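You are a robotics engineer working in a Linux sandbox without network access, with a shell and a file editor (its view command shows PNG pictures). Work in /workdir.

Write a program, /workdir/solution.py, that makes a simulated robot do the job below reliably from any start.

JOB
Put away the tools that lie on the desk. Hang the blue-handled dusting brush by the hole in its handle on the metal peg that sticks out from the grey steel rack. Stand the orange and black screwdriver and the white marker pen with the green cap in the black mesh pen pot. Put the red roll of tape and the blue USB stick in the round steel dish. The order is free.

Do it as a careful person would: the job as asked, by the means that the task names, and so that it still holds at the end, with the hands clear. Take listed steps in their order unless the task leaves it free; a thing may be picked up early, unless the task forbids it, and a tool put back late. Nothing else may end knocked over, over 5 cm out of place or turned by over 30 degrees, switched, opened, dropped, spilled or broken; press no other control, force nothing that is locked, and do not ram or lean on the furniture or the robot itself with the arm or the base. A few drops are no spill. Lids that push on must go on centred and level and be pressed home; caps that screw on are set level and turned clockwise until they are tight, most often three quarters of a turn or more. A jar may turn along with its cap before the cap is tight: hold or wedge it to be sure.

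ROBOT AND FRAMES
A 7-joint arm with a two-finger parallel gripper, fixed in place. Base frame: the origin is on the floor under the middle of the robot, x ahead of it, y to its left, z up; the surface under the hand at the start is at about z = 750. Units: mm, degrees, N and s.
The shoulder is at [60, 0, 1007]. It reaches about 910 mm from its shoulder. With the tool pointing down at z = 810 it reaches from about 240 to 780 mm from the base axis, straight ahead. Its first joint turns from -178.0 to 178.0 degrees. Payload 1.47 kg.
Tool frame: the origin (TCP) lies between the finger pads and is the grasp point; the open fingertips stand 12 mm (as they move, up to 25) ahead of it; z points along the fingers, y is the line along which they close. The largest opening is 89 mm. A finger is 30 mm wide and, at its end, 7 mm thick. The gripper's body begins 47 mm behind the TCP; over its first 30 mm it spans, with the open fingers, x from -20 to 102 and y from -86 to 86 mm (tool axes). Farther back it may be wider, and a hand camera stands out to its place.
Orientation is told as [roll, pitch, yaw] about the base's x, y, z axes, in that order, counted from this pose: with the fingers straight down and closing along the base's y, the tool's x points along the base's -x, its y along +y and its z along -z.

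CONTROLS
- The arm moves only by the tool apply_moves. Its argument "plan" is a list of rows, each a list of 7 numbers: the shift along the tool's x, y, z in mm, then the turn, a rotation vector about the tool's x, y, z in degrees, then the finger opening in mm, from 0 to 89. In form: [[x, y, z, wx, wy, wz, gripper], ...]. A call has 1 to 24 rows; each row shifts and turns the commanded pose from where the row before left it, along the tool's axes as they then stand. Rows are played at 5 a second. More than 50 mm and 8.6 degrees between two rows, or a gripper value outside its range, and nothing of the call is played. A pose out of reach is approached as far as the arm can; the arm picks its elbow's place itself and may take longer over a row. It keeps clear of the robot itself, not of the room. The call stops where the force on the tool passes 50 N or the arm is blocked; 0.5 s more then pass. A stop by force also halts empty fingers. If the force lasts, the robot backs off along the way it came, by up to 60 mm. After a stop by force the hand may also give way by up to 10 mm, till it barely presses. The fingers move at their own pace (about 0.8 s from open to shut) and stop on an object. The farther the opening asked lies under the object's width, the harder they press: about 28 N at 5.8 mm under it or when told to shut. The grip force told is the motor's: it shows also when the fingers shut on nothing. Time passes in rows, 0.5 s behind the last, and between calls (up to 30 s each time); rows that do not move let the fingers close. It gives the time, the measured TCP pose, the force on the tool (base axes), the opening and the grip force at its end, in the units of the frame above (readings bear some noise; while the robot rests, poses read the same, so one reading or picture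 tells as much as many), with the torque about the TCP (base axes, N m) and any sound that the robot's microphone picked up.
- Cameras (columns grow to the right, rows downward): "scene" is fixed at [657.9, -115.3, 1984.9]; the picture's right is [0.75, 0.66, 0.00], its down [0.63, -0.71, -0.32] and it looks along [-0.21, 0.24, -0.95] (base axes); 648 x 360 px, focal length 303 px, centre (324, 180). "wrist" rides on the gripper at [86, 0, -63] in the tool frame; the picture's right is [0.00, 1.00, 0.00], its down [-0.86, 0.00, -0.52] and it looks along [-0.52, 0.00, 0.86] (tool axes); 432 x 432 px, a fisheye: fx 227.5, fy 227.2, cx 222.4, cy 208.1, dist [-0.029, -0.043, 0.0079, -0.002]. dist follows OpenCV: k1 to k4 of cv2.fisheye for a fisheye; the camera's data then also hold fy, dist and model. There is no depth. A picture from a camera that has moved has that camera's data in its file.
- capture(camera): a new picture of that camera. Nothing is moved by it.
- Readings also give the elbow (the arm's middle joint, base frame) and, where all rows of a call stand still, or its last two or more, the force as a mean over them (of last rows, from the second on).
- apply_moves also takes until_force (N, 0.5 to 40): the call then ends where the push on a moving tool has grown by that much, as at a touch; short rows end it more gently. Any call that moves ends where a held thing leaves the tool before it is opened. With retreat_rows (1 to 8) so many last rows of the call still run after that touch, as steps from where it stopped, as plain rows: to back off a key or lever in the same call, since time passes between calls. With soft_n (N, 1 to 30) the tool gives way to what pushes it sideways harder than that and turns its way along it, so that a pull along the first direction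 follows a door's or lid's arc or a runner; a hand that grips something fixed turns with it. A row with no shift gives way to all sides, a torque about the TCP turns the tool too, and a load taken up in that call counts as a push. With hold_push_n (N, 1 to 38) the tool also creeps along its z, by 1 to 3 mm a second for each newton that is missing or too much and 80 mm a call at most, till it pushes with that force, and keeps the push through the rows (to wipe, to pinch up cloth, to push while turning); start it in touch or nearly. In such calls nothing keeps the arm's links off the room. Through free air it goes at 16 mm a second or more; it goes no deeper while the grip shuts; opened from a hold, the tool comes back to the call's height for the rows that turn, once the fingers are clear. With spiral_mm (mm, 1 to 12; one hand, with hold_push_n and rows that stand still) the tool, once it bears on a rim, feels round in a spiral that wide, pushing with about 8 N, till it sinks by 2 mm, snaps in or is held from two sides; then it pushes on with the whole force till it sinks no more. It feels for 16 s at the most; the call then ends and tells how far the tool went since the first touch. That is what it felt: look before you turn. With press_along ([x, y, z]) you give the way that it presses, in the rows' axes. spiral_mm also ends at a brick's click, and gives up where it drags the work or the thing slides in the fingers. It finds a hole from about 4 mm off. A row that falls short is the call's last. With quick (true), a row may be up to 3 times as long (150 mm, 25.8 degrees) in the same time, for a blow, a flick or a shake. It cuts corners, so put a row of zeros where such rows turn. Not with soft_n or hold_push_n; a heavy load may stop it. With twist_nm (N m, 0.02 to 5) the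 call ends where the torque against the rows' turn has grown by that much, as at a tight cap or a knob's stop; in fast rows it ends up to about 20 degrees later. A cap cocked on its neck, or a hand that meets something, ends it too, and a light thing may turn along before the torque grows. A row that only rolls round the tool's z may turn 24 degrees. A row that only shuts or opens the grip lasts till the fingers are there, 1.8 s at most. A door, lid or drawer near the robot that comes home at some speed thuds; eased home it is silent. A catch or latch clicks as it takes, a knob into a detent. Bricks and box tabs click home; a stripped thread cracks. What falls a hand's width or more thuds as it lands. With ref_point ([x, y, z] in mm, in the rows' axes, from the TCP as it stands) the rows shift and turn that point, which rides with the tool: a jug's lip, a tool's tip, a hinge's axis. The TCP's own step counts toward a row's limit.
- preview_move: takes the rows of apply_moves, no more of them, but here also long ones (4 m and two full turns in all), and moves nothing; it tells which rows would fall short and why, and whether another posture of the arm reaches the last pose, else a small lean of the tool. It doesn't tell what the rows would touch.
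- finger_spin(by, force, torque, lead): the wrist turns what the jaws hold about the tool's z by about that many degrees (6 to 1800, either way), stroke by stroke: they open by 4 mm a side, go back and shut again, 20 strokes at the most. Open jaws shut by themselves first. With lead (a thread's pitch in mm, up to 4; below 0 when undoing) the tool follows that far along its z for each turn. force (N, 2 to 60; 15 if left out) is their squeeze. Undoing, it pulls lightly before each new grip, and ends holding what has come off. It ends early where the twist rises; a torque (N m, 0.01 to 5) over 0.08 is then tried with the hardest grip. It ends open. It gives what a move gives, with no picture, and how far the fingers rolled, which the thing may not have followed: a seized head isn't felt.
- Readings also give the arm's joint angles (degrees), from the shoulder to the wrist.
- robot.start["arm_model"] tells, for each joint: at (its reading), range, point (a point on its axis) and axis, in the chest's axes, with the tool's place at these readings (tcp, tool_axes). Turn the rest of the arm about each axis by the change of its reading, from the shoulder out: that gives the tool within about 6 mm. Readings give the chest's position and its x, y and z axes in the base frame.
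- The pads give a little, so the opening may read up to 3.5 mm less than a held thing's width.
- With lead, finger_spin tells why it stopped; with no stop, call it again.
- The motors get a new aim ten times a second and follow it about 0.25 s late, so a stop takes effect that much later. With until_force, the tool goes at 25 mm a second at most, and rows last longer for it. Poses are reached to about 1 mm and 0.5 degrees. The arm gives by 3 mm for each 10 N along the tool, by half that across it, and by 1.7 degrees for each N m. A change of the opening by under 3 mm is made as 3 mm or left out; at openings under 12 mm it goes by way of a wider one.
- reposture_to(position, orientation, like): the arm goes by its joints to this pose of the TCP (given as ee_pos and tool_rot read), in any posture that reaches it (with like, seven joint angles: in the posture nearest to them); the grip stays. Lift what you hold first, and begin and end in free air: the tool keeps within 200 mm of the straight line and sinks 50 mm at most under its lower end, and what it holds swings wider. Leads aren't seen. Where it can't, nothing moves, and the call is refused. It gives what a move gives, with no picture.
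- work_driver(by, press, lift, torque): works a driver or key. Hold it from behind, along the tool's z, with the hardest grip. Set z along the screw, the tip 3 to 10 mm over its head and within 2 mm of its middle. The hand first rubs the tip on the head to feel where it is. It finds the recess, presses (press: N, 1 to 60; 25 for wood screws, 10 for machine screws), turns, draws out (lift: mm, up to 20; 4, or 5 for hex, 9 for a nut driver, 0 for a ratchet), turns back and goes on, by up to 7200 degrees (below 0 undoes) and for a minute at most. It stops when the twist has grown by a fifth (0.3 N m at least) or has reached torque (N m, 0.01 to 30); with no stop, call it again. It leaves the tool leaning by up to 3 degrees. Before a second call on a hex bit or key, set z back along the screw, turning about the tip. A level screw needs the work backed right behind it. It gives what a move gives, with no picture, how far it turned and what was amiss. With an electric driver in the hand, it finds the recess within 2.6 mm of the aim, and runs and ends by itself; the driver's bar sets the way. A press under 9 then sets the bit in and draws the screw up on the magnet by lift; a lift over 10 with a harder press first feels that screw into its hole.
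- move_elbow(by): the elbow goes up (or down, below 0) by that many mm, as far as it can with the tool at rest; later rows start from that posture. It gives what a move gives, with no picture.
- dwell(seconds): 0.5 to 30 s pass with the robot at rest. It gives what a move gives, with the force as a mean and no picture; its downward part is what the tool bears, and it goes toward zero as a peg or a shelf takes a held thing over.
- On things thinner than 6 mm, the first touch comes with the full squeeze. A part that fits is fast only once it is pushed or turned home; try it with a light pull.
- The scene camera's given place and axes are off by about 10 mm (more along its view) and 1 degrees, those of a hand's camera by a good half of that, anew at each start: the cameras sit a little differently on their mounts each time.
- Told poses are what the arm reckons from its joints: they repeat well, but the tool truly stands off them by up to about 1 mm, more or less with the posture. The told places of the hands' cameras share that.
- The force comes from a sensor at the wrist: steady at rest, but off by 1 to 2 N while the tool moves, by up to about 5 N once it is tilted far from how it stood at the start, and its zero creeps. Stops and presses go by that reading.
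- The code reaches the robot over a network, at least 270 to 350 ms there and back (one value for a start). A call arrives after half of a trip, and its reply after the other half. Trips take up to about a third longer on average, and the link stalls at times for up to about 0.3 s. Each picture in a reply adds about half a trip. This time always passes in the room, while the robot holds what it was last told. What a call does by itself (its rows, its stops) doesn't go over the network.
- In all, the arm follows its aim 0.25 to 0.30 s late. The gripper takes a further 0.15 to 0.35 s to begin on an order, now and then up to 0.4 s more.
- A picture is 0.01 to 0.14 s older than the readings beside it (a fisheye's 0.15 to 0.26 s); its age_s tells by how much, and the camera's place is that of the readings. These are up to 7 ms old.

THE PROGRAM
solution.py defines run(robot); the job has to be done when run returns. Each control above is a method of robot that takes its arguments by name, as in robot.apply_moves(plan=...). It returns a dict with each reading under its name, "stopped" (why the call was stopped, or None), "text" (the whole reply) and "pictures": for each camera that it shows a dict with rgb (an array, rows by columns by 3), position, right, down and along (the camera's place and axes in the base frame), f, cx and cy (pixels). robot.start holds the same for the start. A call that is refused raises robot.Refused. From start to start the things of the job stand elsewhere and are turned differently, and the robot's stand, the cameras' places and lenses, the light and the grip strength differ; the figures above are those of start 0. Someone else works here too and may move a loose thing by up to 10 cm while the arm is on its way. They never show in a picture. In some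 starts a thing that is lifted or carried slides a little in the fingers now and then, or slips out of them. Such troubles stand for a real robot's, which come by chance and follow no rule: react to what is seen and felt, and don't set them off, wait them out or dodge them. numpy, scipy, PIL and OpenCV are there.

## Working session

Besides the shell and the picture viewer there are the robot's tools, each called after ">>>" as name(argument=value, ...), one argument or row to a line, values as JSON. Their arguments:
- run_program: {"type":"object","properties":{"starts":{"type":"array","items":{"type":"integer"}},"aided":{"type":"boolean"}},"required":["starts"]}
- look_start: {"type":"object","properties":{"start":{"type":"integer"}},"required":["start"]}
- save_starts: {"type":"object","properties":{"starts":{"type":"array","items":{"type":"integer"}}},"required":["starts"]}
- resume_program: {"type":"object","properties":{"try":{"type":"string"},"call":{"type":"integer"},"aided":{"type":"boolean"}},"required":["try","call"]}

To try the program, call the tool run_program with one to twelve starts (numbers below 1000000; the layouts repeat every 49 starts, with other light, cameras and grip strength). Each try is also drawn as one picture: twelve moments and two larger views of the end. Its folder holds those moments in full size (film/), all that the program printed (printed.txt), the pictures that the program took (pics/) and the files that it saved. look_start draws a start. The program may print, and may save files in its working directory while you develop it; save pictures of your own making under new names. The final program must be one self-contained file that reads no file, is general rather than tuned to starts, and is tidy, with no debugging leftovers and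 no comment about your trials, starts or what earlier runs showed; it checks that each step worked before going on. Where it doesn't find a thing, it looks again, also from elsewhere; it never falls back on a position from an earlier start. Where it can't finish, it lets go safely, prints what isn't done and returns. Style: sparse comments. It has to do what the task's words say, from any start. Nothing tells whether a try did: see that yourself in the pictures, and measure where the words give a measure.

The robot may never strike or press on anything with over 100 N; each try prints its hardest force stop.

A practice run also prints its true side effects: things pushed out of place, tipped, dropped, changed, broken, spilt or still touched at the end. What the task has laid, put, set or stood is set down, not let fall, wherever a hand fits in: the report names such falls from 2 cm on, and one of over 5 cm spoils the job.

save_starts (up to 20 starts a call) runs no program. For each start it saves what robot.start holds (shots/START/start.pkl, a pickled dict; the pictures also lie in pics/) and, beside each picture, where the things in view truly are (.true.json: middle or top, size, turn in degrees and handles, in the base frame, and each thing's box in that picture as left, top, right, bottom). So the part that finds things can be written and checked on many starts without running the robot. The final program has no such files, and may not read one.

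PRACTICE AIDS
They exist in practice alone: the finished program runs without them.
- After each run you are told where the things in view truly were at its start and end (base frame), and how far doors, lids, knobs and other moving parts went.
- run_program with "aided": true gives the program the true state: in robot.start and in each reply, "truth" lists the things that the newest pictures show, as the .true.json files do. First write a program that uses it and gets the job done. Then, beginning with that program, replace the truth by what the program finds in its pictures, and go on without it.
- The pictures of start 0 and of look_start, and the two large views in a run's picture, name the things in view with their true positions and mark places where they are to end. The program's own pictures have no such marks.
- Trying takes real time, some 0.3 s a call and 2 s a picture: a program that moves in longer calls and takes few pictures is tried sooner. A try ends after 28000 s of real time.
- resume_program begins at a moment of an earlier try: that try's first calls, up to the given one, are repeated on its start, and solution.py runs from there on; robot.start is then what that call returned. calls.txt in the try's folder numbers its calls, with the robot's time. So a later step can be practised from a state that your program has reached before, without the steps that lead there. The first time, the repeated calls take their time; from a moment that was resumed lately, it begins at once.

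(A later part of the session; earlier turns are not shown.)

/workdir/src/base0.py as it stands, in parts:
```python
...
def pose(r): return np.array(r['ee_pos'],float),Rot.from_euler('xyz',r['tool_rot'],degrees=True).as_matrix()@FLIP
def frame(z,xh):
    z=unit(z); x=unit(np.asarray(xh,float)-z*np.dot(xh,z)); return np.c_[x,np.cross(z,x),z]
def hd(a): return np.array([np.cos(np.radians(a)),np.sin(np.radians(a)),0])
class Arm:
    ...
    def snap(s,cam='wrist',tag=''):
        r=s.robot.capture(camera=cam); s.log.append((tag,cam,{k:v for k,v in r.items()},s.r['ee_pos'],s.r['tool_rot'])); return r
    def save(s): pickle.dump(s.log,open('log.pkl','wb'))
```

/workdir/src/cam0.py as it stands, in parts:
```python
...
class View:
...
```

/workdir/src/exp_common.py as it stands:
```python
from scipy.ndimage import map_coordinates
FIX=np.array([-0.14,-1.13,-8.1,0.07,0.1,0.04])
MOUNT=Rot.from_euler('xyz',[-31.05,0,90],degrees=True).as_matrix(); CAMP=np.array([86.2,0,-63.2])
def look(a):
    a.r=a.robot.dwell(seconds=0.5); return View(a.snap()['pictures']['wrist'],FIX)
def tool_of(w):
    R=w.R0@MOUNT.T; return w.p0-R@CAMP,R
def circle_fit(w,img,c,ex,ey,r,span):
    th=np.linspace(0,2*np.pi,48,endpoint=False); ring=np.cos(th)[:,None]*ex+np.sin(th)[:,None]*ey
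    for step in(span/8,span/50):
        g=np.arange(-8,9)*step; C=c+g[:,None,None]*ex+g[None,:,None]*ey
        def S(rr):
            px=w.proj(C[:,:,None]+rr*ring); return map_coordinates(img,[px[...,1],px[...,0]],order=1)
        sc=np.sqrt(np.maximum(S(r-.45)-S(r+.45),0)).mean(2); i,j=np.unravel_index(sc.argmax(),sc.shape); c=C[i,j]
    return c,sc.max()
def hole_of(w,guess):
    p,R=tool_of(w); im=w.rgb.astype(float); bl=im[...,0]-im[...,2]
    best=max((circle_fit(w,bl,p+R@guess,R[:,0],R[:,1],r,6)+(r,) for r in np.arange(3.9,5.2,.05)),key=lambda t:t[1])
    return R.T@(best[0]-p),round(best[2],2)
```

View /workdir/v/a.png

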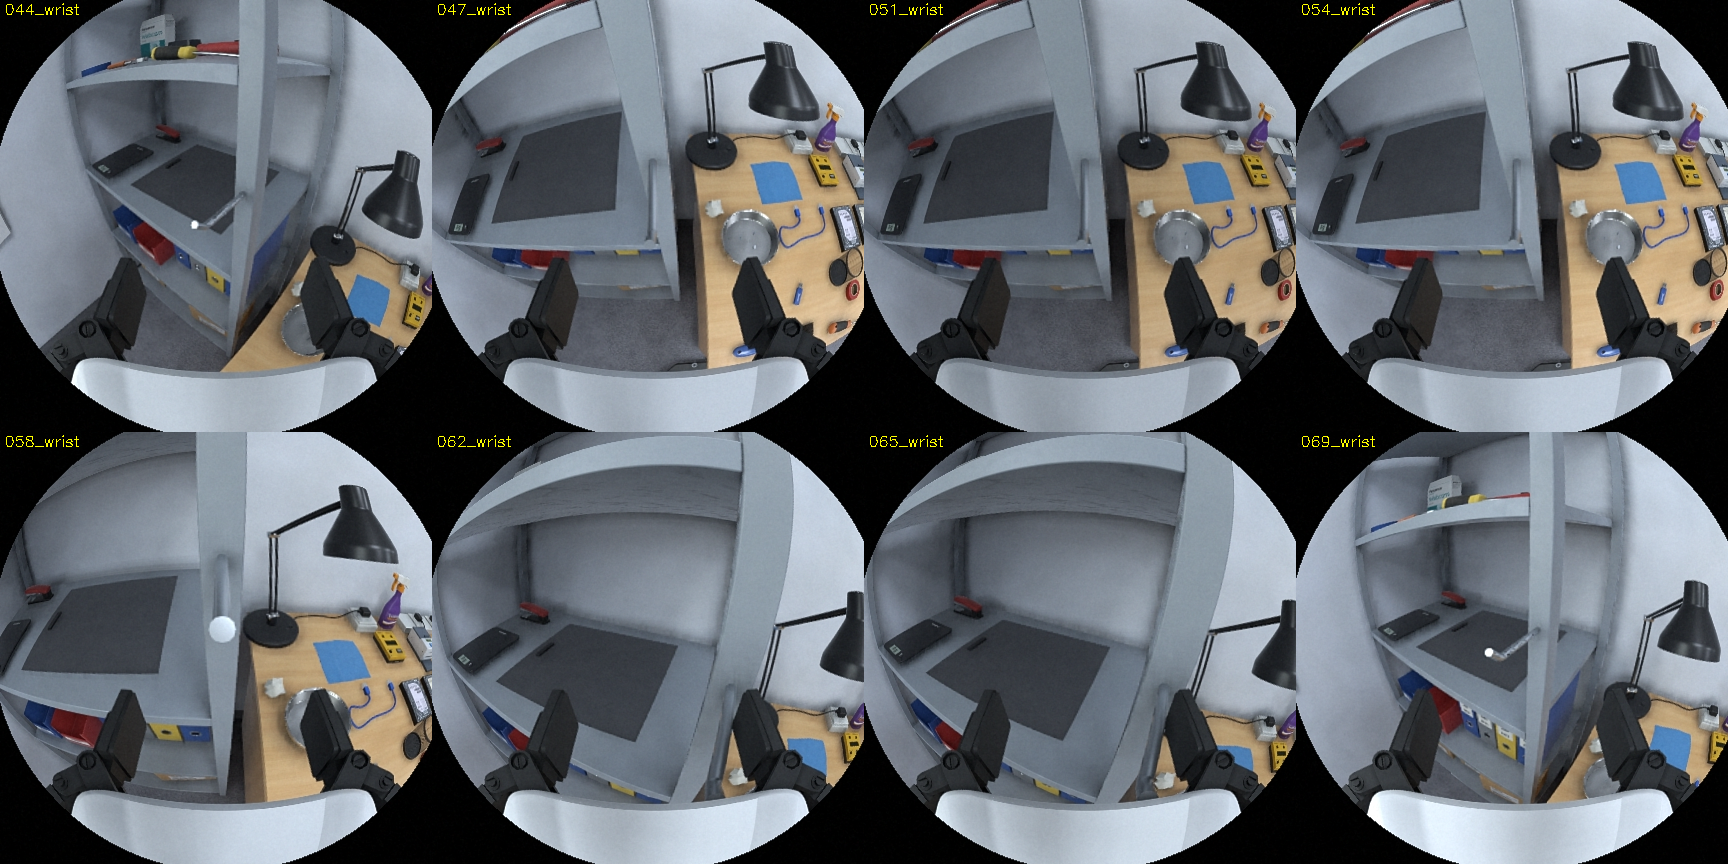

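```bash
cd /workdir && python3 - <<'E'
import cv2,numpy as np,glob
ims=[]
for f,c in (('044',(218,210)),('069',(218,210)),('058',(222,170)),('047',(215,205))):
    im=cv2.imread(f'runs/005_start0/pics/{f}_wrist.png'); h=35 if f in('044','069') else 55
    im=im[c[1]-h:c[1]+h,c[0]-h:c[0]+h]; ims.append(cv2.resize(im,(560,560),interpolation=cv2.INTER_CUBIC))
cv2.imwrite('v/a.png',np.vstack([np.hstack(ims[:2]),np.hstack(ims[2:])]))
E
cat shots/0/pics/000_wrist.true.json 2>/dev/null | head -80; ls shots/0 shots/0/pics
```

```text
{"time_s": 0.0, "things": [{"name": "dusting brush", "centre": [382.0, 142.0, 758.0], "size": [220.0, 51.0, 17.0], "yaw": -45.0, "tilt": 0, "foot_top_z": [750.0, 767.0], "handles": [[336.0, 187.0, 758.0]], "box": [185, 126, 253, 189]}, {"name": "rack peg", "top": [332.0, 446.0, 1124.0], "size": [20.0, 80.0], "yaw": -45.0}, {"name": "cross screwdriver", "centre": [547.0, -75.0, 765.0], "size": [204.0, 34.0, 31.0], "yaw": -57.0, "tilt": 0, "foot_top_z": [750.0, 781.0], "handles": [[516.0, -28.0, 765.0]], "box": [129, 189, 177, 222]}, {"name": "pen pot", "centre": [568.0, 102.0, 799.0], "size": [80.0, 80.0, 98.0], "yaw": -159.0, "tilt": 0, "foot_top_z": [750.0, 848.0], "box": [190, 201, 220, 243]}, {"name": "marker pen", "centre": [740.0, -209.0, 759.0], "size": [135.0, 20.0, 18.0], "yaw": 69.0, "tilt": 0, "foot_top_z": [750.0, 768.0], "box": [110, 243, 144, 259]}, {"name": "insulating tape", "centre": [635.0, -15.0, 759.0], "size": [62.0, 62.0, 19.0], "yaw": 80.0, "tilt": 0, "foot_top_z": [750.0, 769.0], "box": [162, 222, 183, 241]}, {"name": "steel parts dish", "centre": [534.0, 371.0, 771.0], "size": [150.0, 146.0, 42.0], "yaw": -45.0, "tilt": 0, "foot_top_z": [750.0, 792.0], "box": [272, 186, 319, 230]}, {"name": "usb stick", "centre": [513.0, 173.0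, 754.0], "size": [58.0, 18.0, 9.0], "yaw": 22.0, "tilt": 0, "foot_top_z": [750.0, 759.0], "box": [224, 189, 235, 205]}]}shots/0:
pics
start.pkl

shots/0/pics:
000_scene.json
000_scene.png
000_scene.true.json
000_wrist.json
000_wrist.png
000_wrist.true.json
```

View /workdir/v/a.png

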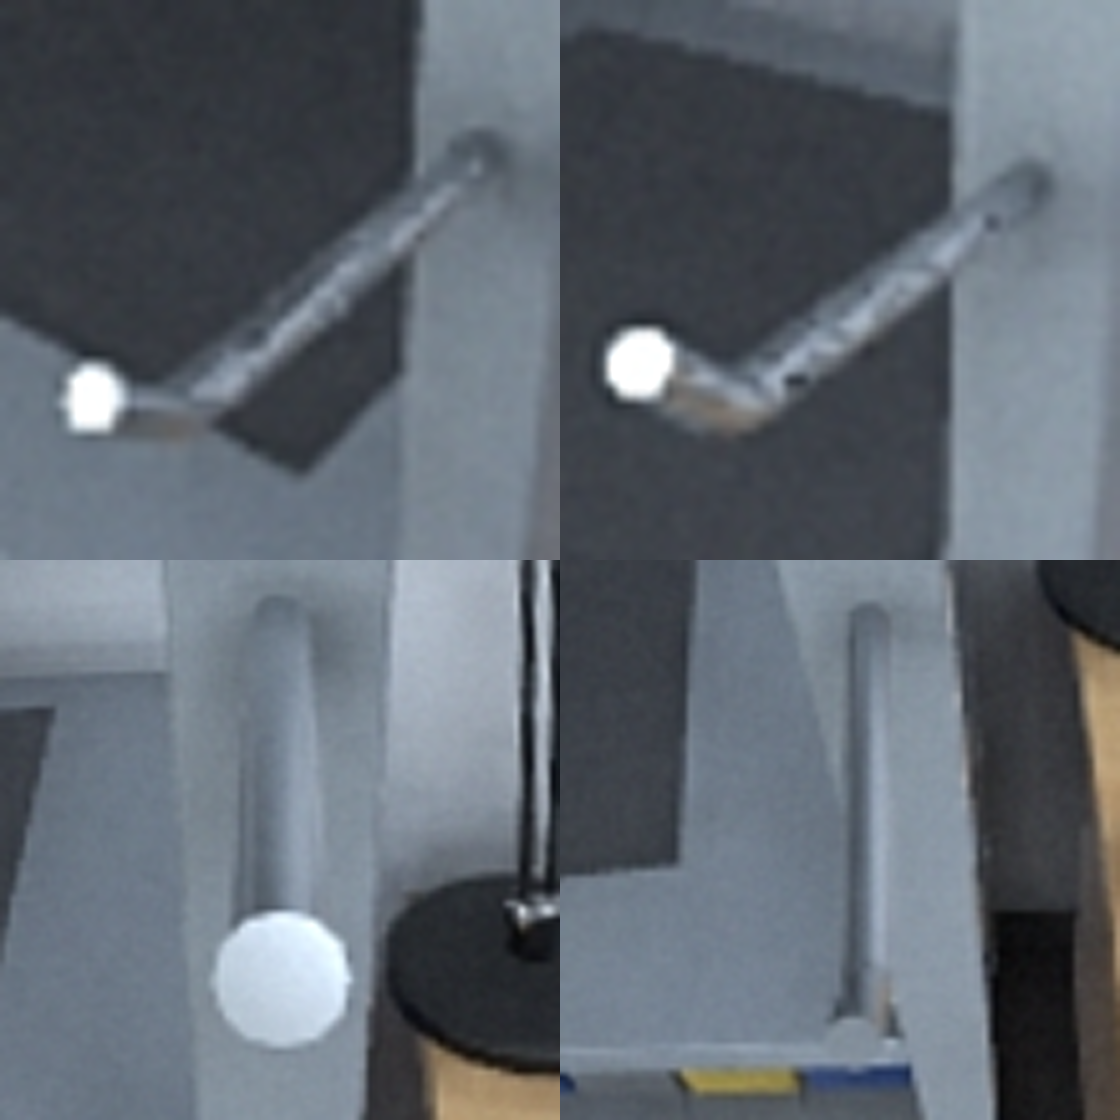

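```bash
cd /workdir && cat > src/e7.py <<'E'
def run(robot):
    r=robot.dwell(seconds=0.5)
    robot.start=r
    a=Arm(robot); a.grip=0
    v=hd(45);u=hd(-45)
    R=frame(v-Z,Z); D=np.array([.47,-.27,1.08])
    tip=np.array([299.33,412.18,1139.42])
    h,rad=hole_of(look(a),[61,1,12]); print(h,rad); hole=h+[0,0,7]
    def at():
        p,Rr=pose(a.r); return R.T@(p+D+Rr@hole-tip)
    def step(d):
        a.r=robot.apply_moves(plan=[[*map(float,d),0,0,0,0]]+[[0,0,0,0,0,0,0]]*4); return R.T@(np.array(a.r['mean force'] if 'mean force' in a.r else a.r['contact_force'])-F0)
    F0=np.zeros(3)
    step(np.round(np.array([-1.3,0,-10])-at())); a.r=robot.dwell(seconds=1); F0=np.array(a.r['mean force'])
    for k in range(13):
        F=step([0,0,1]); print(at(),F.round(1))
        if np.linalg.norm(F)>1.2: break
    a.snap()
    for d in([1,0,0],[-1,0,0],[0,1,0],[0,-1,0]):
        n=0; print('dir',d)
        for k in range(6):
            F=step(d); n+=1; print(at(),F.round(1))
            if np.linalg.norm(F)>1.5: break
        a.snap()
        for k in range(n): step(-np.array(d))
    print(hole_of(look(a),[61,1,12]))
    a.save()
E
cat src/base0.py src/kin0.py src/cam0.py src/exp_common.py src/e7.py > solution.py
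```

```text
(no output)
```

>>> resume_program(
  try="runs/010_start0",
  call=20,
  aided=true,
)

```text
start 0: the program ran to its end; ended at 79 s after 34 calls; force stops 0; side effects: paint brush is still touched; picture: runs/012_start0/film.png
truly, at the start (base frame, mm): dusting brush middle [382.0, 142.0, 758.0], turned -45.0 degrees; rack peg top [332.0, 446.0, 1124.0], turned -45.0 degrees; cross screwdriver middle [547.0, -75.0, 765.0], turned -57.0 degrees; pen pot middle [568.0, 102.0, 799.0], turned -159.0 degrees; marker pen middle [740.0, -209.0, 759.0], turned 69.0 degrees; insulating tape middle [635.0, -15.0, 759.0], turned 80.0 degrees; steel parts dish middle [534.0, 371.0, 771.0], turned -45.0 degrees; usb stick middle [513.0, 173.0, 754.0], turned 22.0 degrees
truly, at the end (base frame, mm): dusting brush middle [247.0, 362.0, 1067.0], turned -136.0 degrees; rack peg top [332.0, 446.0, 1124.0], turned -45.0 degrees; cross screwdriver middle [547.0, -75.0, 765.0], turned -57.0 degrees; pen pot middle [568.0, 102.0, 799.0], turned -159.0 degrees; marker pen middle [740.0, -209.0, 759.0], turned 69.0 degrees; insulating tape middle [635.0, -15.0, 759.0], turned 80.0 degrees; steel parts dish middle [534.0, 371.0, 771.0], turned -45.0 degrees; usb stick middle [513.0, 173.0, 754.0], turned 22.0 degrees; flat screwdriver middle [311.0, 637.0, 1295.0], turned -45.0 degrees; torch middle [389.0, 714.0, 1302.0], turned -33.0 degrees
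{'stopped': 'NoneType', 'text': 'str', 'time': 'float', 'ee_pos': 'list', 'tool_rot': 'list', 'contact_force': 'list', 'mean force': 'list', 'torque': 'list', 'grip_width': 'float', 'finger_force': 'float', 'joint angles': 'list', 'elbow': 'list', 'chest position': 'list', 'chest axes': 'list', 'truth': 'list', 'pictures': 'dict'}
[60.76  0.76 12.  ] 4.45
[-0.31 -0.61 -8.49] [0.1 0.  0.1]
[-1.08 -0.75 -7.71] [0.1 0.1 0.1]
[-0.45 -0.4  -6.65] [0.1 0.2 0. ]
[-1.32 -0.26 -5.97] [-0.   0.2 -0.1]
[-0.75 -0.12 -4.55] [-0.1  0.1  0.1]
[-0.24 -0.05 -3.76] [0. 0. 0.]
[-1.   -0.26 -3.1 ] [-0.   0.1 -0.1]
[-0.64 -0.23 -2.46] [-1.4  0.1 -0.9]
dir [1, 0, 0]
[-0.74 -0.15 -2.13] [-3.   0.2 -2.1]
dir [-1, 0, 0]
[-1.69 -0.19 -1.1 ] [0.1 0.2 0. ]
[-2.38 -0.12 -1.51] [ 0.1  0.2 -0. ]
[-2.79 -0.47 -2.62] [ 2.2  0.4 -1.1]
dir [0, 1, 0]
[-0.89  0.52 -2.  ] [-0.2 -0.2 -0.6]
[-1.49  1.06 -1.9 ] [-0.8 -1.2 -0.7]
dir [0, -1, 0]
[-1.12 -0.97 -1.66] [-0.6  1.6 -0.8]
(array([59.89,  0.76, 12.  ]), np.float64(4.45))
```

```bash
cd /workdir && head -26 runs/008_start0/printed.txt; head -14 runs/009_start0/printed.txt; python3 - <<'E'
import pickle
L=pickle.load(open('runs/012_start0/log.pkl','rb'))
print(L[1][2]['text'][:1500])
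E
```

```text
{'stopped': 'NoneType', 'text': 'str', 'time': 'float', 'ee_pos': 'list', 'tool_rot': 'list', 'contact_force': 'list', 'torque': 'list', 'grip_width': 'float', 'finger_force': 'float', 'joint angles': 'list', 'elbow': 'list', 'chest position': 'list', 'chest axes': 'list', 'truth': 'list', 'pictures': 'dict', 'arm_model': 'dict'}
t 2.3 p [381.8 142.  950.2] err [-0.2  0.   0.2] rot 0.24 q [43.8, -22.9, -18.4, 141.1, -8.0, 61.2, -104.2] F [0.6, -0.3, -0.1] w 69.9 []
t 3.7 p [382.4 141.4 819.1] err [ 0.4 -0.6 -0.9] rot 0.32 q [44.5, -7.0, -21.3, 151.8, -4.4, 35.1, -108.0] F [-0.1, -0.1, -0.3] w 69.9 []
[0.3 0.  0. ] [-0.3  0.   0. ] [0. 0. 0.]
[0.6 0.  0. ] [ 0.32 -0.07 -0.2 ] [0. 0. 0.]
[0.9 0.  0. ] [ 0.02 -0.07 -0.2 ] [0. 0. 0.]
[1.2 0.  0. ] [-0.28 -0.07 -0.2 ] [0. 0. 0.]
[1.5 0.  0. ] [ 0.41  0.21 -0.2 ] [0. 0. 0.]
[1.8 0.  0. ] [ 0.11  0.21 -0.1 ] [0. 0. 0.]
[1.5 0.  0. ] [ 0.41  0.21 -0.1 ] [0. 0. 0.]
[1.2 0.  0. ] [ 0.64  0.28 -0.1 ] [0. 0. 0.]
[0.9 0.  0. ] [-0.05 -0.    0.  ] [0. 0. 0.]
[0.6 0.  0. ] [ 0.25 -0.    0.  ] [0. 0. 0.]
[0.3 0.  0. ] [0.62 0.07 0.  ] [0. 0. 0.]
[-0.  0.  0.] [-0.07 -0.07  0.1 ] [0. 0. 0.]
[-0.   0.3  0. ] [-0.07 -0.37  0.1 ] [0. 0. 0.]
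[-0.   0.6  0. ] [-0.28  0.53  0.1 ] [0. 0. 0.]
[-0.   0.9  0. ] [-0.28  0.23  0.1 ] [0. 0. 0.]
[-0.   1.2  0. ] [-0.28 -0.07  0.1 ] [0. 0. 0.]
[-0.   1.5  0. ] [-0.28 -0.37  0.1 ] [0. 0. 0.]
[-0.   1.8  0. ] [-0.14  0.18  0.1 ] [0. 0. 0.]
[-0.   1.8  0. ] [-0.21  0.25  0.1 ] [0. 0. 0.]
[-0.   1.8  0. ] [-0.21  0.25  0.1 ] [0. 0. 0.]
[-0.   1.8  0. ] [-0.14  0.18  0.1 ] [0. 0. 0.]
[-0.   1.8  1. ] [-0.28  0.32  0.1 ] [0. 0. 0.]
[-0.   1.8  2. ] [-0.28  0.04  0.  ] [0. 0. 0.]
{'stopped': 'NoneType', 'text': 'str', 'time': 'float', 'ee_pos': 'list', 'tool_rot': 'list', 'contact_force': 'list', 'torque': 'list', 'grip_width': 'float', 'finger_force': 'float', 'joint angles': 'list', 'elbow': 'list', 'chest position': 'list', 'chest axes': 'list', 'truth': 'list', 'pictures': 'dict', 'arm_model': 'dict'}
t 2.3 p [381.8 142.  950.2] err [-0.2  0.   0.2] rot 0.24 q [43.8, -22.9, -18.4, 141.1, -8.0, 61.2, -104.2] F [0.6, -0.3, -0.1] w 69.9 []
t 3.7 p [382.4 141.4 819.1] err [ 0.4 -0.6 -0.9] rot 0.32 q [44.5, -7.0, -21.3, 151.8, -4.4, 35.1, -108.0] F [-0.1, -0.1, -0.3] w 69.9 []
0.15 [0. 0. 0.] [0. 0. 0.]
0.3 [0. 0. 0.] [0. 0. 0.]
0.45 [-0.07 -0.07  0.  ] [0.  0.  0.5]
0.6 [-0.07 -0.07  0.  ] [0.  0.  0.5]
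0.75 [0. 0. 0.] [0.  0.  0.5]
0.9 [0. 0. 0.] [0.  0.  0.5]
1.05 [-0.07 -0.07  0.  ] [0. 0. 1.]
1.2 [-0.07 -0.07  0.  ] [0. 0. 1.]
-40 25.5 [0.0, -0.1, 0.0, 0.1, 0.0, 2.9, 4.6, 5.0]
-80 30.7 [0.0, 0.1, 0.2, 0.3, 0.3, 0.8, 2.1, 3.5]
15 51.3 [0.1, 0.7, 2.0, 2.6, 2.5, 3.0, 2.3, 2.9]
taken
```

```bash
cd /workdir && cat > src/e7.py <<'E'
def run(robot):
    r=robot.dwell(seconds=0.5)
    robot.start=r
    a=Arm(robot); a.grip=0
    v=hd(45);u=hd(-45)
    R=frame(v-Z,Z); D=np.array([.47,-.27,1.08])
    tip=np.array([299.33,412.18,1139.42])
    h,rad=hole_of(look(a),[61,1,12]); print(h,rad); hole=h+[0,0,7]
    def at():
        p,Rr=pose(a.r); return R.T@(p+D+Rr@hole-tip)
    def step(d):
        a.r=robot.apply_moves(plan=[[*map(float,d),0,0,0,0]]+[[0,0,0,0,0,0,0]]*3); return R.T@(np.array(a.r['contact_force'])-F0)
    F0=np.zeros(3)
    step(np.round(np.array([-2,0,-10])-at())); a.r=robot.dwell(seconds=1); F0=np.array(a.r['mean force']); T0=np.array(a.r['torque']); F=np.zeros(3)
    for k in range(50):
        d=np.array([0,0,1.])
        if np.hypot(*F[:2])>0.7:
            i=np.argmax(abs(F[:2])); d=np.zeros(3); d[i]=np.sign(F[i])
        elif F[2]<-2.5: break
        F=step(d); print(d,at(),F.round(1),(R.T@(np.array(a.r['torque'])-T0)).round(3),hole_of(View(a.snap()['pictures']['wrist'],FIX),[61,1,12]) if k%3==0 else '')
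    print(hole_of(look(a),[61,1,12]))
    a.save()
E
cat src/base0.py src/kin0.py src/cam0.py src/exp_common.py src/e7.py > solution.py
```

```text
(no output)
```

>>> resume_program(
  try="runs/010_start0",
  call=20,
  aided=true,
)

```text
start 0: the program ran to its end; ended at 129 s after 74 calls; force stops 0; side effects: paint brush is still touched; picture: runs/013_start0/film.png
truly, at the start (base frame, mm): dusting brush middle [382.0, 142.0, 758.0], turned -45.0 degrees; rack peg top [332.0, 446.0, 1124.0], turned -45.0 degrees; cross screwdriver middle [547.0, -75.0, 765.0], turned -57.0 degrees; pen pot middle [568.0, 102.0, 799.0], turned -159.0 degrees; marker pen middle [740.0, -209.0, 759.0], turned 69.0 degrees; insulating tape middle [635.0, -15.0, 759.0], turned 80.0 degrees; steel parts dish middle [534.0, 371.0, 771.0], turned -45.0 degrees; usb stick middle [513.0, 173.0, 754.0], turned 22.0 degrees
truly, at the end (base frame, mm): dusting brush middle [263.0, 377.0, 1046.0], turned -136.0 degrees; rack peg top [332.0, 446.0, 1124.0], turned -45.0 degrees; cross screwdriver middle [547.0, -75.0, 765.0], turned -57.0 degrees; pen pot middle [568.0, 102.0, 799.0], turned -159.0 degrees; marker pen middle [740.0, -209.0, 759.0], turned 69.0 degrees; insulating tape middle [635.0, -15.0, 759.0], turned 80.0 degrees; steel parts dish middle [534.0, 371.0, 771.0], turned -45.0 degrees; usb stick middle [513.0, 173.0, 754.0], turned 22.0 degrees; flat screwdriver middle [311.0, 637.0, 1295.0], turned -45.0 degrees; torch middle [389.0, 714.0, 1302.0], turned -33.0 degrees; paper ball middle [548.0, 496.0, 768.0]
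 [-0.   0.2 -0.1] [ 0.03 -0.   -0.01] (array([60.37,  0.76, 12.  ]), np.float64(4.45))
[0. 0. 1.] [-1.96 -0.26 13.47] [-0.1  0.2 -0.2] [ 0.04  0.01 -0.01] 
[0. 0. 1.] [-0.97  0.09 14.18] [0.1 0.2 0. ] [ 0.04 -0.01 -0.  ] 
[0. 0. 1.] [-1.87  0.06 14.98] [ 0.5  0.3 -0.2] [ 0.07  0.01 -0.01] (array([59.5 ,  0.76, 12.  ]), np.float64(4.55))
[0. 0. 1.] [-1.47 -0.26 16.37] [-0.2  0.  -0.1] [ 0.02  0.01 -0.  ] 
[0. 0. 1.] [-1.65 -0.26 16.75] [-0.1  0.1 -0.1] [ 0.01  0.01 -0.  ] 
[0. 0. 1.] [-1.93 -0.15 18.46] [ 0.2  0.  -0.3] [ 0.02  0.06 -0.01] (array([57.64,  1.  , 12.  ]), np.float64(4.6))
[0. 0. 1.] [-0.99 -0.19 18.98] [ 1.9  0.2 -1.4] [ 0.02  0.14 -0.  ] 
[1. 0. 0.] [-1.04 -0.12 19.07] [ 0.6  0.1 -1.2] [ 0.01  0.1  -0.01] 
[0. 0. 1.] [-0.88 -0.08 19.51] [-1.8 -0.  -2.1] [ 0.    0.11 -0.01] (array([56.26,  1.  , 12.  ]), np.float64(4.65))
[-1.  0.  0.] [-0.92 -0.12 19.61] [ 2.   0.  -1.4] [-0.01  0.13 -0.01] 
[1. 0. 0.] [-1.13  0.06 19.96] [-2.  -0.2 -1.9] [-0.01  0.09 -0.01] 
[-1.  0.  0.] [-1.16  0.02 20.07] [-0.1 -0.1 -0.6] [ 0.    0.04 -0.01] (array([55.99,  1.  , 12.  ]), np.float64(4.75))
[0. 0. 1.] [-1.26 -0.05 20.12] [ 2.1  0.1 -1.3] [-0.01  0.15  0.  ] 
[1. 0. 0.] [-0.98 -0.01 21.11] [-2.  -0.2 -1.8] [-0.01  0.1  -0.01] 
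[-1.  0.  0.] [-1.01 -0.05 21.21] [-0.2 -0.  -0.5] [-0.01  0.05 -0.01] (array([55.51,  0.88, 12.  ]), np.float64(4.8))
[0. 0. 1.] [-1.06 -0.05 21.31] [ 2.2  0.2 -1.3] [-0.    0.15  0.01] 
[1. 0. 0.] [-1.07 -0.01 22.  ] [-1.9  0.  -1.6] [ 0.02  0.08 -0.01] 
[-1.  0.  0.] [-1.1  -0.05 22.11] [-0.1  0.1 -0.5] [ 0.02  0.03 -0.  ] (array([55.12,  0.88, 12.  ]), np.float64(4.85))
[0. 0. 1.] [-1.15 -0.05 22.21] [ 2.4  0.2 -1.3] [0.01 0.13 0.01] 
[1. 0. 0.] [-1.19 -0.01 22.73] [-2.1 -0.2 -1.9] [-0.01  0.11 -0.01] 
[-1.  0.  0.] [-1.23 -0.01 22.83] [ 0.1 -0.  -0.7] [-0.    0.03 -0.  ] (array([54.64,  0.88, 12.  ]), np.float64(4.9))
[0. 0. 1.] [-1.17 -0.05 23.03] [-0.8  0.3 -3.3] [0.01 0.13 0.01] 
[-1.  0.  0.] [-1.25 -0.05 23.1 ] [ 2.4  0.3 -2.1] [0.01 0.13 0.01] 
[1. 0. 0.] [-1.2   0.02 23.15] [ 2.4  0.4 -2.2] [0.02 0.13 0.01] (array([54.64,  0.88, 12.  ]), np.float64(4.95))
[1. 0. 0.] [-1.13  0.06 23.36] [-0.8  0.1 -3.4] [0.01 0.15 0.01] 
[-1.  0.  0.] [-1.17  0.02 23.32] [ 2.4  0.2 -2.2] [0.02 0.11 0.  ] 
[1. 0. 0.] [-1.2   0.06 23.43] [-0.8  0.  -3.5] [ 0.01  0.16 -0.  ] (array([54.28,  0.88, 12.  ]), np.float64(4.95))
[-1.  0.  0.] [-0.99 -0.05 23.65] [ 2.4  0.1 -2.2] [ 0.01  0.11 -0.  ] 
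(array([54.28,  0.88, 12.  ]), np.float64(4.95))
```

```bash
cd /workdir && head -26 runs/013_start0/printed.txt | tail -25; cat > crop.py <<'E'
import cv2,numpy as np,glob,sys
fs=sys.argv[6:]; cx,cy,h,cols=map(int,sys.argv[2:6])
ims=[]; S=1560//cols
for f in fs:
    im=cv2.imread(f)[cy-h:cy+h,cx-h:cx+h]; im=cv2.resize(im,(S,S),interpolation=cv2.INTER_CUBIC); cv2.putText(im,f[-13:-10],(3,14),0,.5,(0,255,255)); ims.append(im)
while len(ims)%cols: ims.append(ims[0]*0)
cv2.imwrite(sys.argv[1],np.vstack([np.hstack(ims[i:i+cols]) for i in range(0,len(ims),cols)]))
E
python3 crop.py v/a.png 224 160 50 6 runs/013_start0/pics/*.png
```

```text
[60.76  0.76 12.  ] 4.45
[0. 0. 1.] [-1.61 -0.61 -8.38] [ 0.   0.1 -0. ] [ 0.02 -0.01 -0.01] (array([60.64,  0.76, 12.  ]), np.float64(4.45))
[0. 0. 1.] [-2.22 -0.47 -7.57] [ 0.3 -0.  -0. ] [-0.01 -0.05 -0.01] 
[0. 0. 1.] [-1.81 -0.54 -6.88] [ 0. -0. -0.] [-0.01 -0.01 -0.01] 
[0. 0. 1.] [-0.98 -0.4  -5.91] [-0.  -0.1 -0.1] [-0.02 -0.01 -0.01] (array([60.61,  0.76, 12.  ]), np.float64(4.45))
[0. 0. 1.] [-2.   -0.4  -5.09] [ 0.  -0.2 -0.1] [-0.04 -0.01  0.  ] 
[0. 0. 1.] [-1.77  0.02 -3.73] [ 0.1 -0.  -0.1] [-0.02 -0.01 -0.  ] 
[0. 0. 1.] [-2.49 -0.19 -2.9 ] [ 0. -0. -0.] [-0.01 -0.01 -0.01] (array([60.61,  0.76, 12.  ]), np.float64(4.45))
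[0. 0. 1.] [-1.47 -0.26 -2.02] [-0.   0.  -0.1] [ 0.01 -0.02 -0.  ] 
[0. 0. 1.] [-1.62  0.02 -0.47] [-0.1  0.1 -0.1] [ 0.03 -0.01 -0.02] 
[0. 0. 1.] [-1.09  0.02  0.2 ] [-0.2  0.1  0. ] [ 0.01 -0.03 -0.01] (array([60.49,  0.76, 12.  ]), np.float64(4.4))
[0. 0. 1.] [-2.05  0.02  1.36] [ 0.2  0.  -0.1] [ 0.02 -0.02 -0.01] 
[0. 0. 1.] [-1.42  0.17  2.13] [-0.1  0.  -0.2] [ 0.01 -0.   -0.01] 
[0. 0. 1.] [-2.07  0.02  3.18] [ 0.6 -0.  -0.2] [-0.01  0.01 -0.01] (array([60.49,  0.76, 12.  ]), np.float64(4.45))
[0. 0. 1.] [-1.79 -0.37  4.59] [ 0.2  0.6 -0.1] [ 0.01 -0.    0.01] 
[0. 0. 1.] [-1.74 -0.47  5.35] [-0.   0.2 -0.1] [ 0.02 -0.   -0.  ] 
[0. 0. 1.] [-1.72 -0.33  6.93] [ 0.   0.2 -0.1] [ 0.02 -0.   -0.  ] (array([60.49,  0.76, 12.  ]), np.float64(4.45))
[0. 0. 1.] [-1.65 -0.33  6.86] [-0.1  0.1 -0.1] [ 0.01  0.01 -0.  ] 
[0. 0. 1.] [-1.38 -0.12  8.68] [ 0.1  0.2 -0.2] [ 0.03 -0.02  0.  ] 
[0. 0. 1.] [-1.31 -0.12  8.61] [-0.   0.2 -0.2] [ 0.05 -0.01 -0.01] (array([60.49,  0.76, 12.  ]), np.float64(4.45))
[0. 0. 1.] [-1.58 -0.19 10.18] [ 0. -0. -0.] [ 0.01 -0.01 -0.01] 
[0. 0. 1.] [-1.87 -0.33 11.87] [-0.   0.2 -0.2] [ 0.04 -0.01 -0.01] 
[0. 0. 1.] [-1.82 -0.26 11.92] [-0.   0.2 -0.1] [ 0.03 -0.   -0.01] (array([60.37,  0.76, 12.  ]), np.float64(4.45))
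[0. 0. 1.] [-1.96 -0.26 13.47] [-0.1  0.2 -0.2] [ 0.04  0.01 -0.01] 
[0. 0. 1.] [-0.97  0.09 14.18] [0.1 0.2 0. ] [ 0.04 -0.01 -0.  ] 
```

View /workdir/v/a.png

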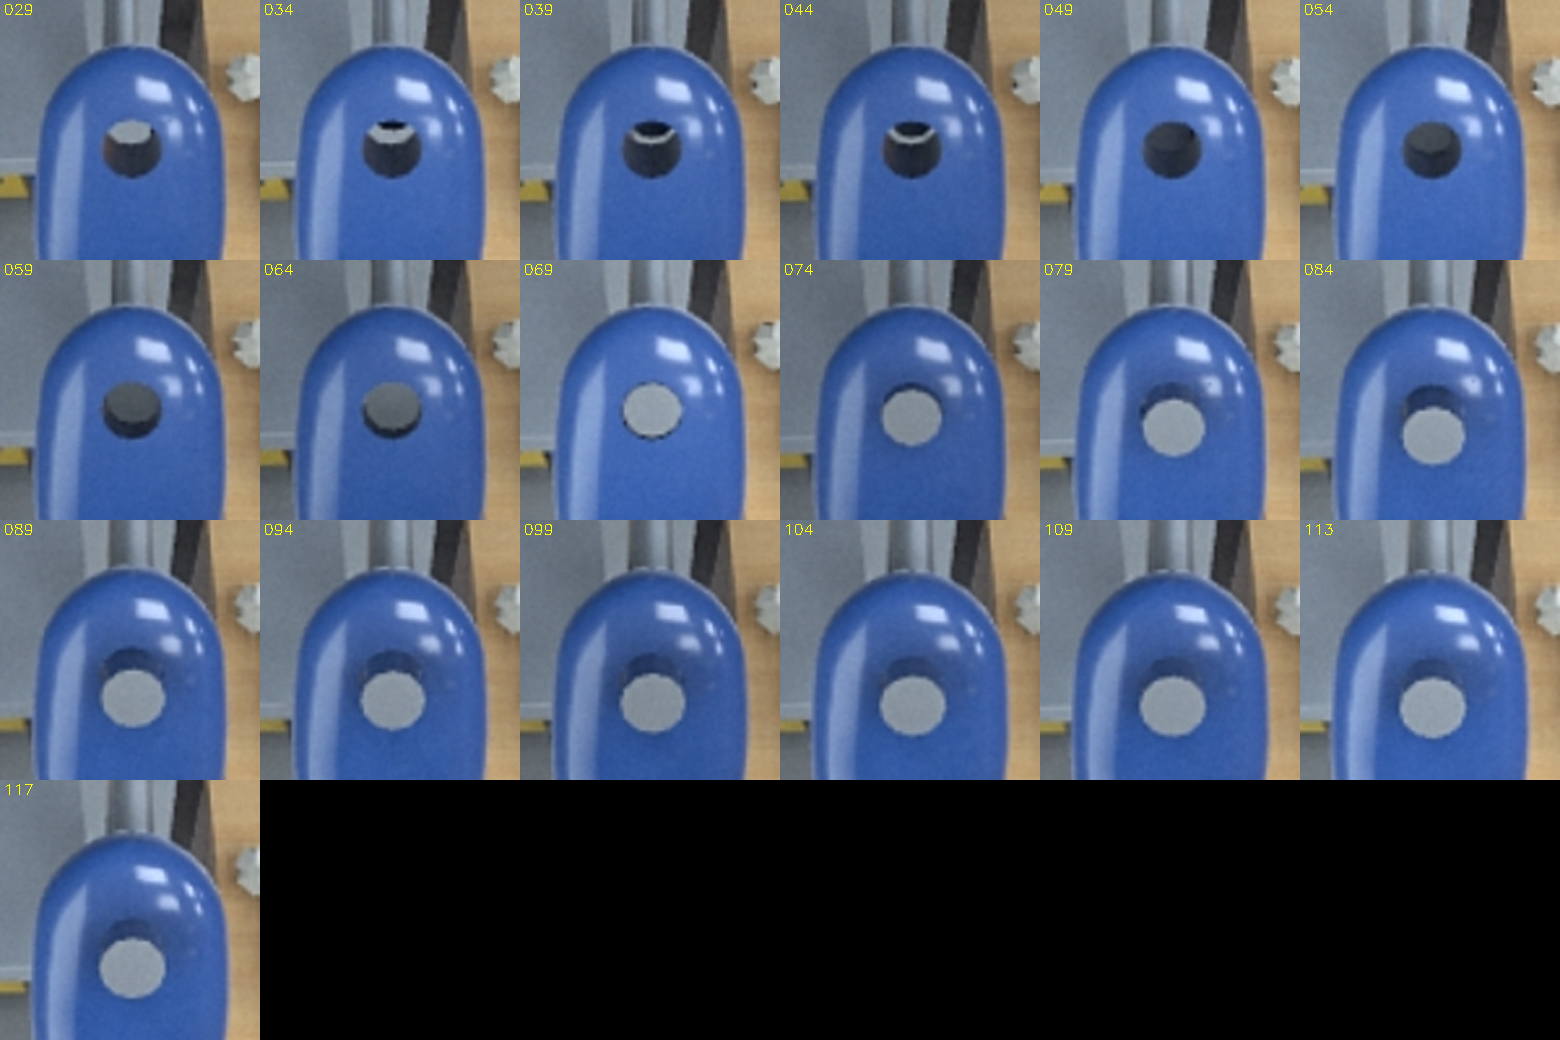

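```bash
cd /workdir && sed -n 26,75p runs/013_start0/calls.txt | tr '\n' ';'; cat > src/e8.py <<'E'
def run(robot):
    r=robot.dwell(seconds=0.5)
    robot.start=r
    a=Arm(robot); a.grip=0
    v=hd(45);u=hd(-45)
    R=frame(v-Z,Z); D=np.array([.47,-.27,1.08])
    tip=np.array([299.33,412.18,1139.42])
    hole=np.array([62,0.76,14.5])
    def at():
        p,Rr=pose(a.r); d=p+D+Rr@hole-tip; return np.array([d@u,d@v,d[2],np.degrees(np.arcsin(-Rr[2,2]))])
    def step(d,w=0):
        a.r=robot.apply_moves(plan=[[*map(float,d),0,w,0,0]]+[[0,0,0,0,0,0,0]]*3,ref_point=list(map(float,hole))); return pose(a.r)[1].T@(np.array(a.r['contact_force'])-F0)
    F0=np.zeros(3)
    p,Rr=pose(a.r)
    step(np.round(np.array([-0.3,0,-14.5])-R.T@(p+D+Rr@hole-tip))); a.r=robot.dwell(seconds=1); F0=np.array(a.r['mean force']); T0=np.array(a.r['torque']); F=np.zeros(3)
    for k in range(5):
        F=step([0,0,5.6]); print(at(),F.round(1))
    for k in range(70):
        d=np.zeros(3); w=0
        if abs(F[0])>2.5: d[0]=np.sign(F[0])
        if abs(F[1])>2: d[1]=np.sign(F[1])
        if not d.any():
            w=1.5 if at()[3]>1 else 0
            if F[2]>-1.0: d[2]=1
            elif F[2]<-3: d[2]=-1
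        F=step(d,w); Rr=pose(a.r)[1]; T=Rr.T@(np.array(a.r['torque'])-T0)-np.cross(hole/1000,F)
        print(d,w,at().round(1),F.round(1),T.round(2),np.round(a.r['joint angles']))
        if k%5==0: a.snap()
        if at()[1]>35: break
    a.snap()
    a.save()
E
cat src/base0.py src/kin0.py src/cam0.py src/exp_common.py src/e8.py > solution.py
```

```text
26 35.9 s apply_moves;27 36.2 s capture;28 38.2 s apply_moves;29 39.8 s apply_moves;30 41.4 s apply_moves;31 41.7 s capture;32 43.8 s apply_moves;33 45.4 s apply_moves;34 47.0 s apply_moves;35 47.4 s capture;36 49.4 s apply_moves;37 51.0 s apply_moves;38 52.6 s apply_moves;39 52.9 s capture;40 54.9 s apply_moves;41 56.5 s apply_moves;42 58.1 s apply_moves;43 58.4 s capture;44 60.5 s apply_moves;45 62.1 s apply_moves;46 63.7 s apply_moves;47 64.0 s capture;48 65.9 s apply_moves;49 67.5 s apply_moves;50 69.2 s apply_moves;51 69.5 s capture;52 71.4 s apply_moves;53 73.0 s apply_moves;54 74.7 s apply_moves;55 75.0 s capture;56 77.0 s apply_moves;57 78.6 s apply_moves;58 80.2 s apply_moves;59 80.5 s capture;60 82.5 s apply_moves;61 84.1 s apply_moves;62 85.7 s apply_moves;63 86.0 s capture;64 88.0 s apply_moves;65 89.7 s apply_moves;66 91.3 s apply_moves;67 91.6 s capture;68 93.6 s apply_moves;69 95.2 s apply_moves;70 96.8 s apply_moves;71 97.1 s capture;72 99.1 s apply_moves;73 100.7 s apply_moves;74 102.3 s apply_moves;75 102.6 s capture;
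```

>>> resume_program(
  try="runs/010_start0",
  call=20,
  aided=true,
)

```text
start 0: the program ran to its end; ended at 162 s after 93 calls; force stops 0; side effects: paint brush is still touched; picture: runs/014_start0/film.png
truly, at the start (base frame, mm): dusting brush middle [382.0, 142.0, 758.0], turned -45.0 degrees; rack peg top [332.0, 446.0, 1124.0], turned -45.0 degrees; cross screwdriver middle [547.0, -75.0, 765.0], turned -57.0 degrees; pen pot middle [568.0, 102.0, 799.0], turned -159.0 degrees; marker pen middle [740.0, -209.0, 759.0], turned 69.0 degrees; insulating tape middle [635.0, -15.0, 759.0], turned 80.0 degrees; steel parts dish middle [534.0, 371.0, 771.0], turned -45.0 degrees; usb stick middle [513.0, 173.0, 754.0], turned 22.0 degrees
truly, at the end (base frame, mm): dusting brush middle [270.0, 384.0, 1039.0], turned -136.0 degrees; rack peg top [332.0, 446.0, 1124.0], turned -45.0 degrees; cross screwdriver middle [547.0, -75.0, 765.0], turned -57.0 degrees; pen pot middle [568.0, 102.0, 799.0], turned -159.0 degrees; marker pen middle [740.0, -209.0, 759.0], turned 69.0 degrees; insulating tape middle [635.0, -15.0, 759.0], turned 80.0 degrees; steel parts dish middle [534.0, 371.0, 771.0], turned -45.0 degrees; usb stick middle [513.0, 173.0, 754.0], turned 22.0 degrees; flat screwdriver middle [311.0, 637.0, 1295.0], turned -45.0 degrees; torch middle [389.0, 714.0, 1302.0], turned -33.0 degrees; paper ball middle [548.0, 496.0, 768.0]
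8. -76.  -8.]
[0. 0. 0.] 0 [ -0.3 -18.5  -4.7  -0.9] [-1.6  0.7 -2.1] [-0.07 -0.64  0.05] [-26.  -3. 107. 163.  38. -76.  -8.]
[0. 0. 0.] 0 [ -0.3 -18.6  -4.7  -0.9] [-1.5  0.8 -2.1] [-0.06 -0.64  0.04] [-26.  -3. 107. 163.  38. -76.  -8.]
[0. 0. 0.] 0 [ -0.3 -18.6  -4.7  -0.9] [-1.3  0.6 -2.2] [-0.07 -0.65  0.05] [-26.  -3. 107. 163.  38. -76.  -8.]
[0. 0. 0.] 0 [ -0.3 -18.7  -4.7  -0.9] [-1.4  0.8 -2.4] [-0.06 -0.63  0.05] [-26.  -3. 107. 163.  38. -76.  -8.]
[0. 0. 0.] 0 [ -0.3 -18.7  -4.7  -0.9] [-1.3  0.8 -2.4] [-0.06 -0.64  0.06] [-26.  -3. 107. 163.  38. -76.  -8.]
[0. 0. 0.] 0 [ -0.3 -18.7  -4.7  -0.9] [-1.2  0.7 -2.4] [-0.07 -0.64  0.05] [-26.  -3. 107. 163.  38. -76.  -8.]
[0. 0. 0.] 0 [ -0.3 -18.7  -4.6  -0.9] [-1.   0.7 -2.4] [-0.06 -0.64  0.05] [-26.  -3. 107. 163.  38. -76.  -8.]
[0. 0. 0.] 0 [ -0.3 -18.7  -4.6  -0.9] [-1.   0.6 -2.5] [-0.08 -0.66  0.05] [-26.  -3. 107. 163.  38. -76.  -8.]
[0. 0. 0.] 0 [ -0.3 -18.7  -4.6  -0.9] [-1.   0.7 -2.7] [-0.08 -0.65  0.05] [-26.  -3. 107. 163.  38. -76.  -8.]
[0. 0. 0.] 0 [ -0.3 -18.7  -4.6  -0.9] [-1.   0.6 -2.6] [-0.08 -0.64  0.06] [-26.  -3. 107. 163.  38. -76.  -8.]
[0. 0. 0.] 0 [ -0.3 -18.7  -4.6  -0.9] [-0.8  0.7 -2.7] [-0.08 -0.67  0.05] [-26.  -3. 107. 163.  38. -76.  -8.]
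[0. 0. 0.] 0 [ -0.3 -18.7  -4.6  -0.9] [-0.7  0.7 -2.7] [-0.07 -0.67  0.06] [-26.  -3. 107. 163.  38. -76.  -8.]
[0. 0. 0.] 0 [ -0.3 -18.7  -4.6  -0.9] [-0.8  0.6 -2.8] [-0.09 -0.66  0.05] [-26.  -3. 107. 163.  38. -76.  -8.]
[0. 0. 0.] 0 [ -0.3 -18.7  -4.6  -0.9] [-0.8  0.7 -2.7] [-0.07 -0.64  0.05] [-26.  -3. 107. 163.  38. -76.  -8.]
[0. 0. 0.] 0 [ -0.3 -18.7  -4.6  -0.9] [-0.7  0.5 -2.8] [-0.09 -0.65  0.06] [-26.  -3. 107. 163.  38. -76.  -8.]
[0. 0. 0.] 0 [ -0.3 -18.7  -4.6  -0.9] [-0.7  0.6 -2.8] [-0.09 -0.65  0.07] [-26.  -3. 107. 163.  38. -76.  -8.]
[0. 0. 0.] 0 [ -0.3 -18.7  -4.6  -0.9] [-0.6  0.6 -2.8] [-0.08 -0.65  0.05] [-26.  -3. 107. 163.  38. -76.  -8.]
[0. 0. 0.] 0 [ -0.2 -18.7  -4.5  -0.9] [-0.6  0.6 -2.8] [-0.07 -0.65  0.05] [-26.  -3. 107. 163.  38. -76.  -8.]
[0. 0. 0.] 0 [ -0.3 -18.8  -4.5  -0.9] [-0.7  0.7 -2.8] [-0.07 -0.64  0.05] [-26.  -3. 107. 163.  38. -76.  -8.]
[0. 0. 0.] 0 [ -0.3 -18.8  -4.5  -0.9] [-0.7  0.6 -2.8] [-0.08 -0.62  0.05] [-26.  -3. 107. 163.  38. -76.  -8.]
[0. 0. 0.] 0 [ -0.3 -18.8  -4.5  -0.9] [-0.6  0.7 -2.8] [-0.08 -0.65  0.05] [-26.  -3. 107. 163.  38. -76.  -8.]
[0. 0. 0.] 0 [ -0.3 -18.8  -4.5  -0.9] [-0.6  0.6 -2.9] [-0.08 -0.65  0.07] [-26.  -3. 107. 163.  38. -76.  -8.]
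```

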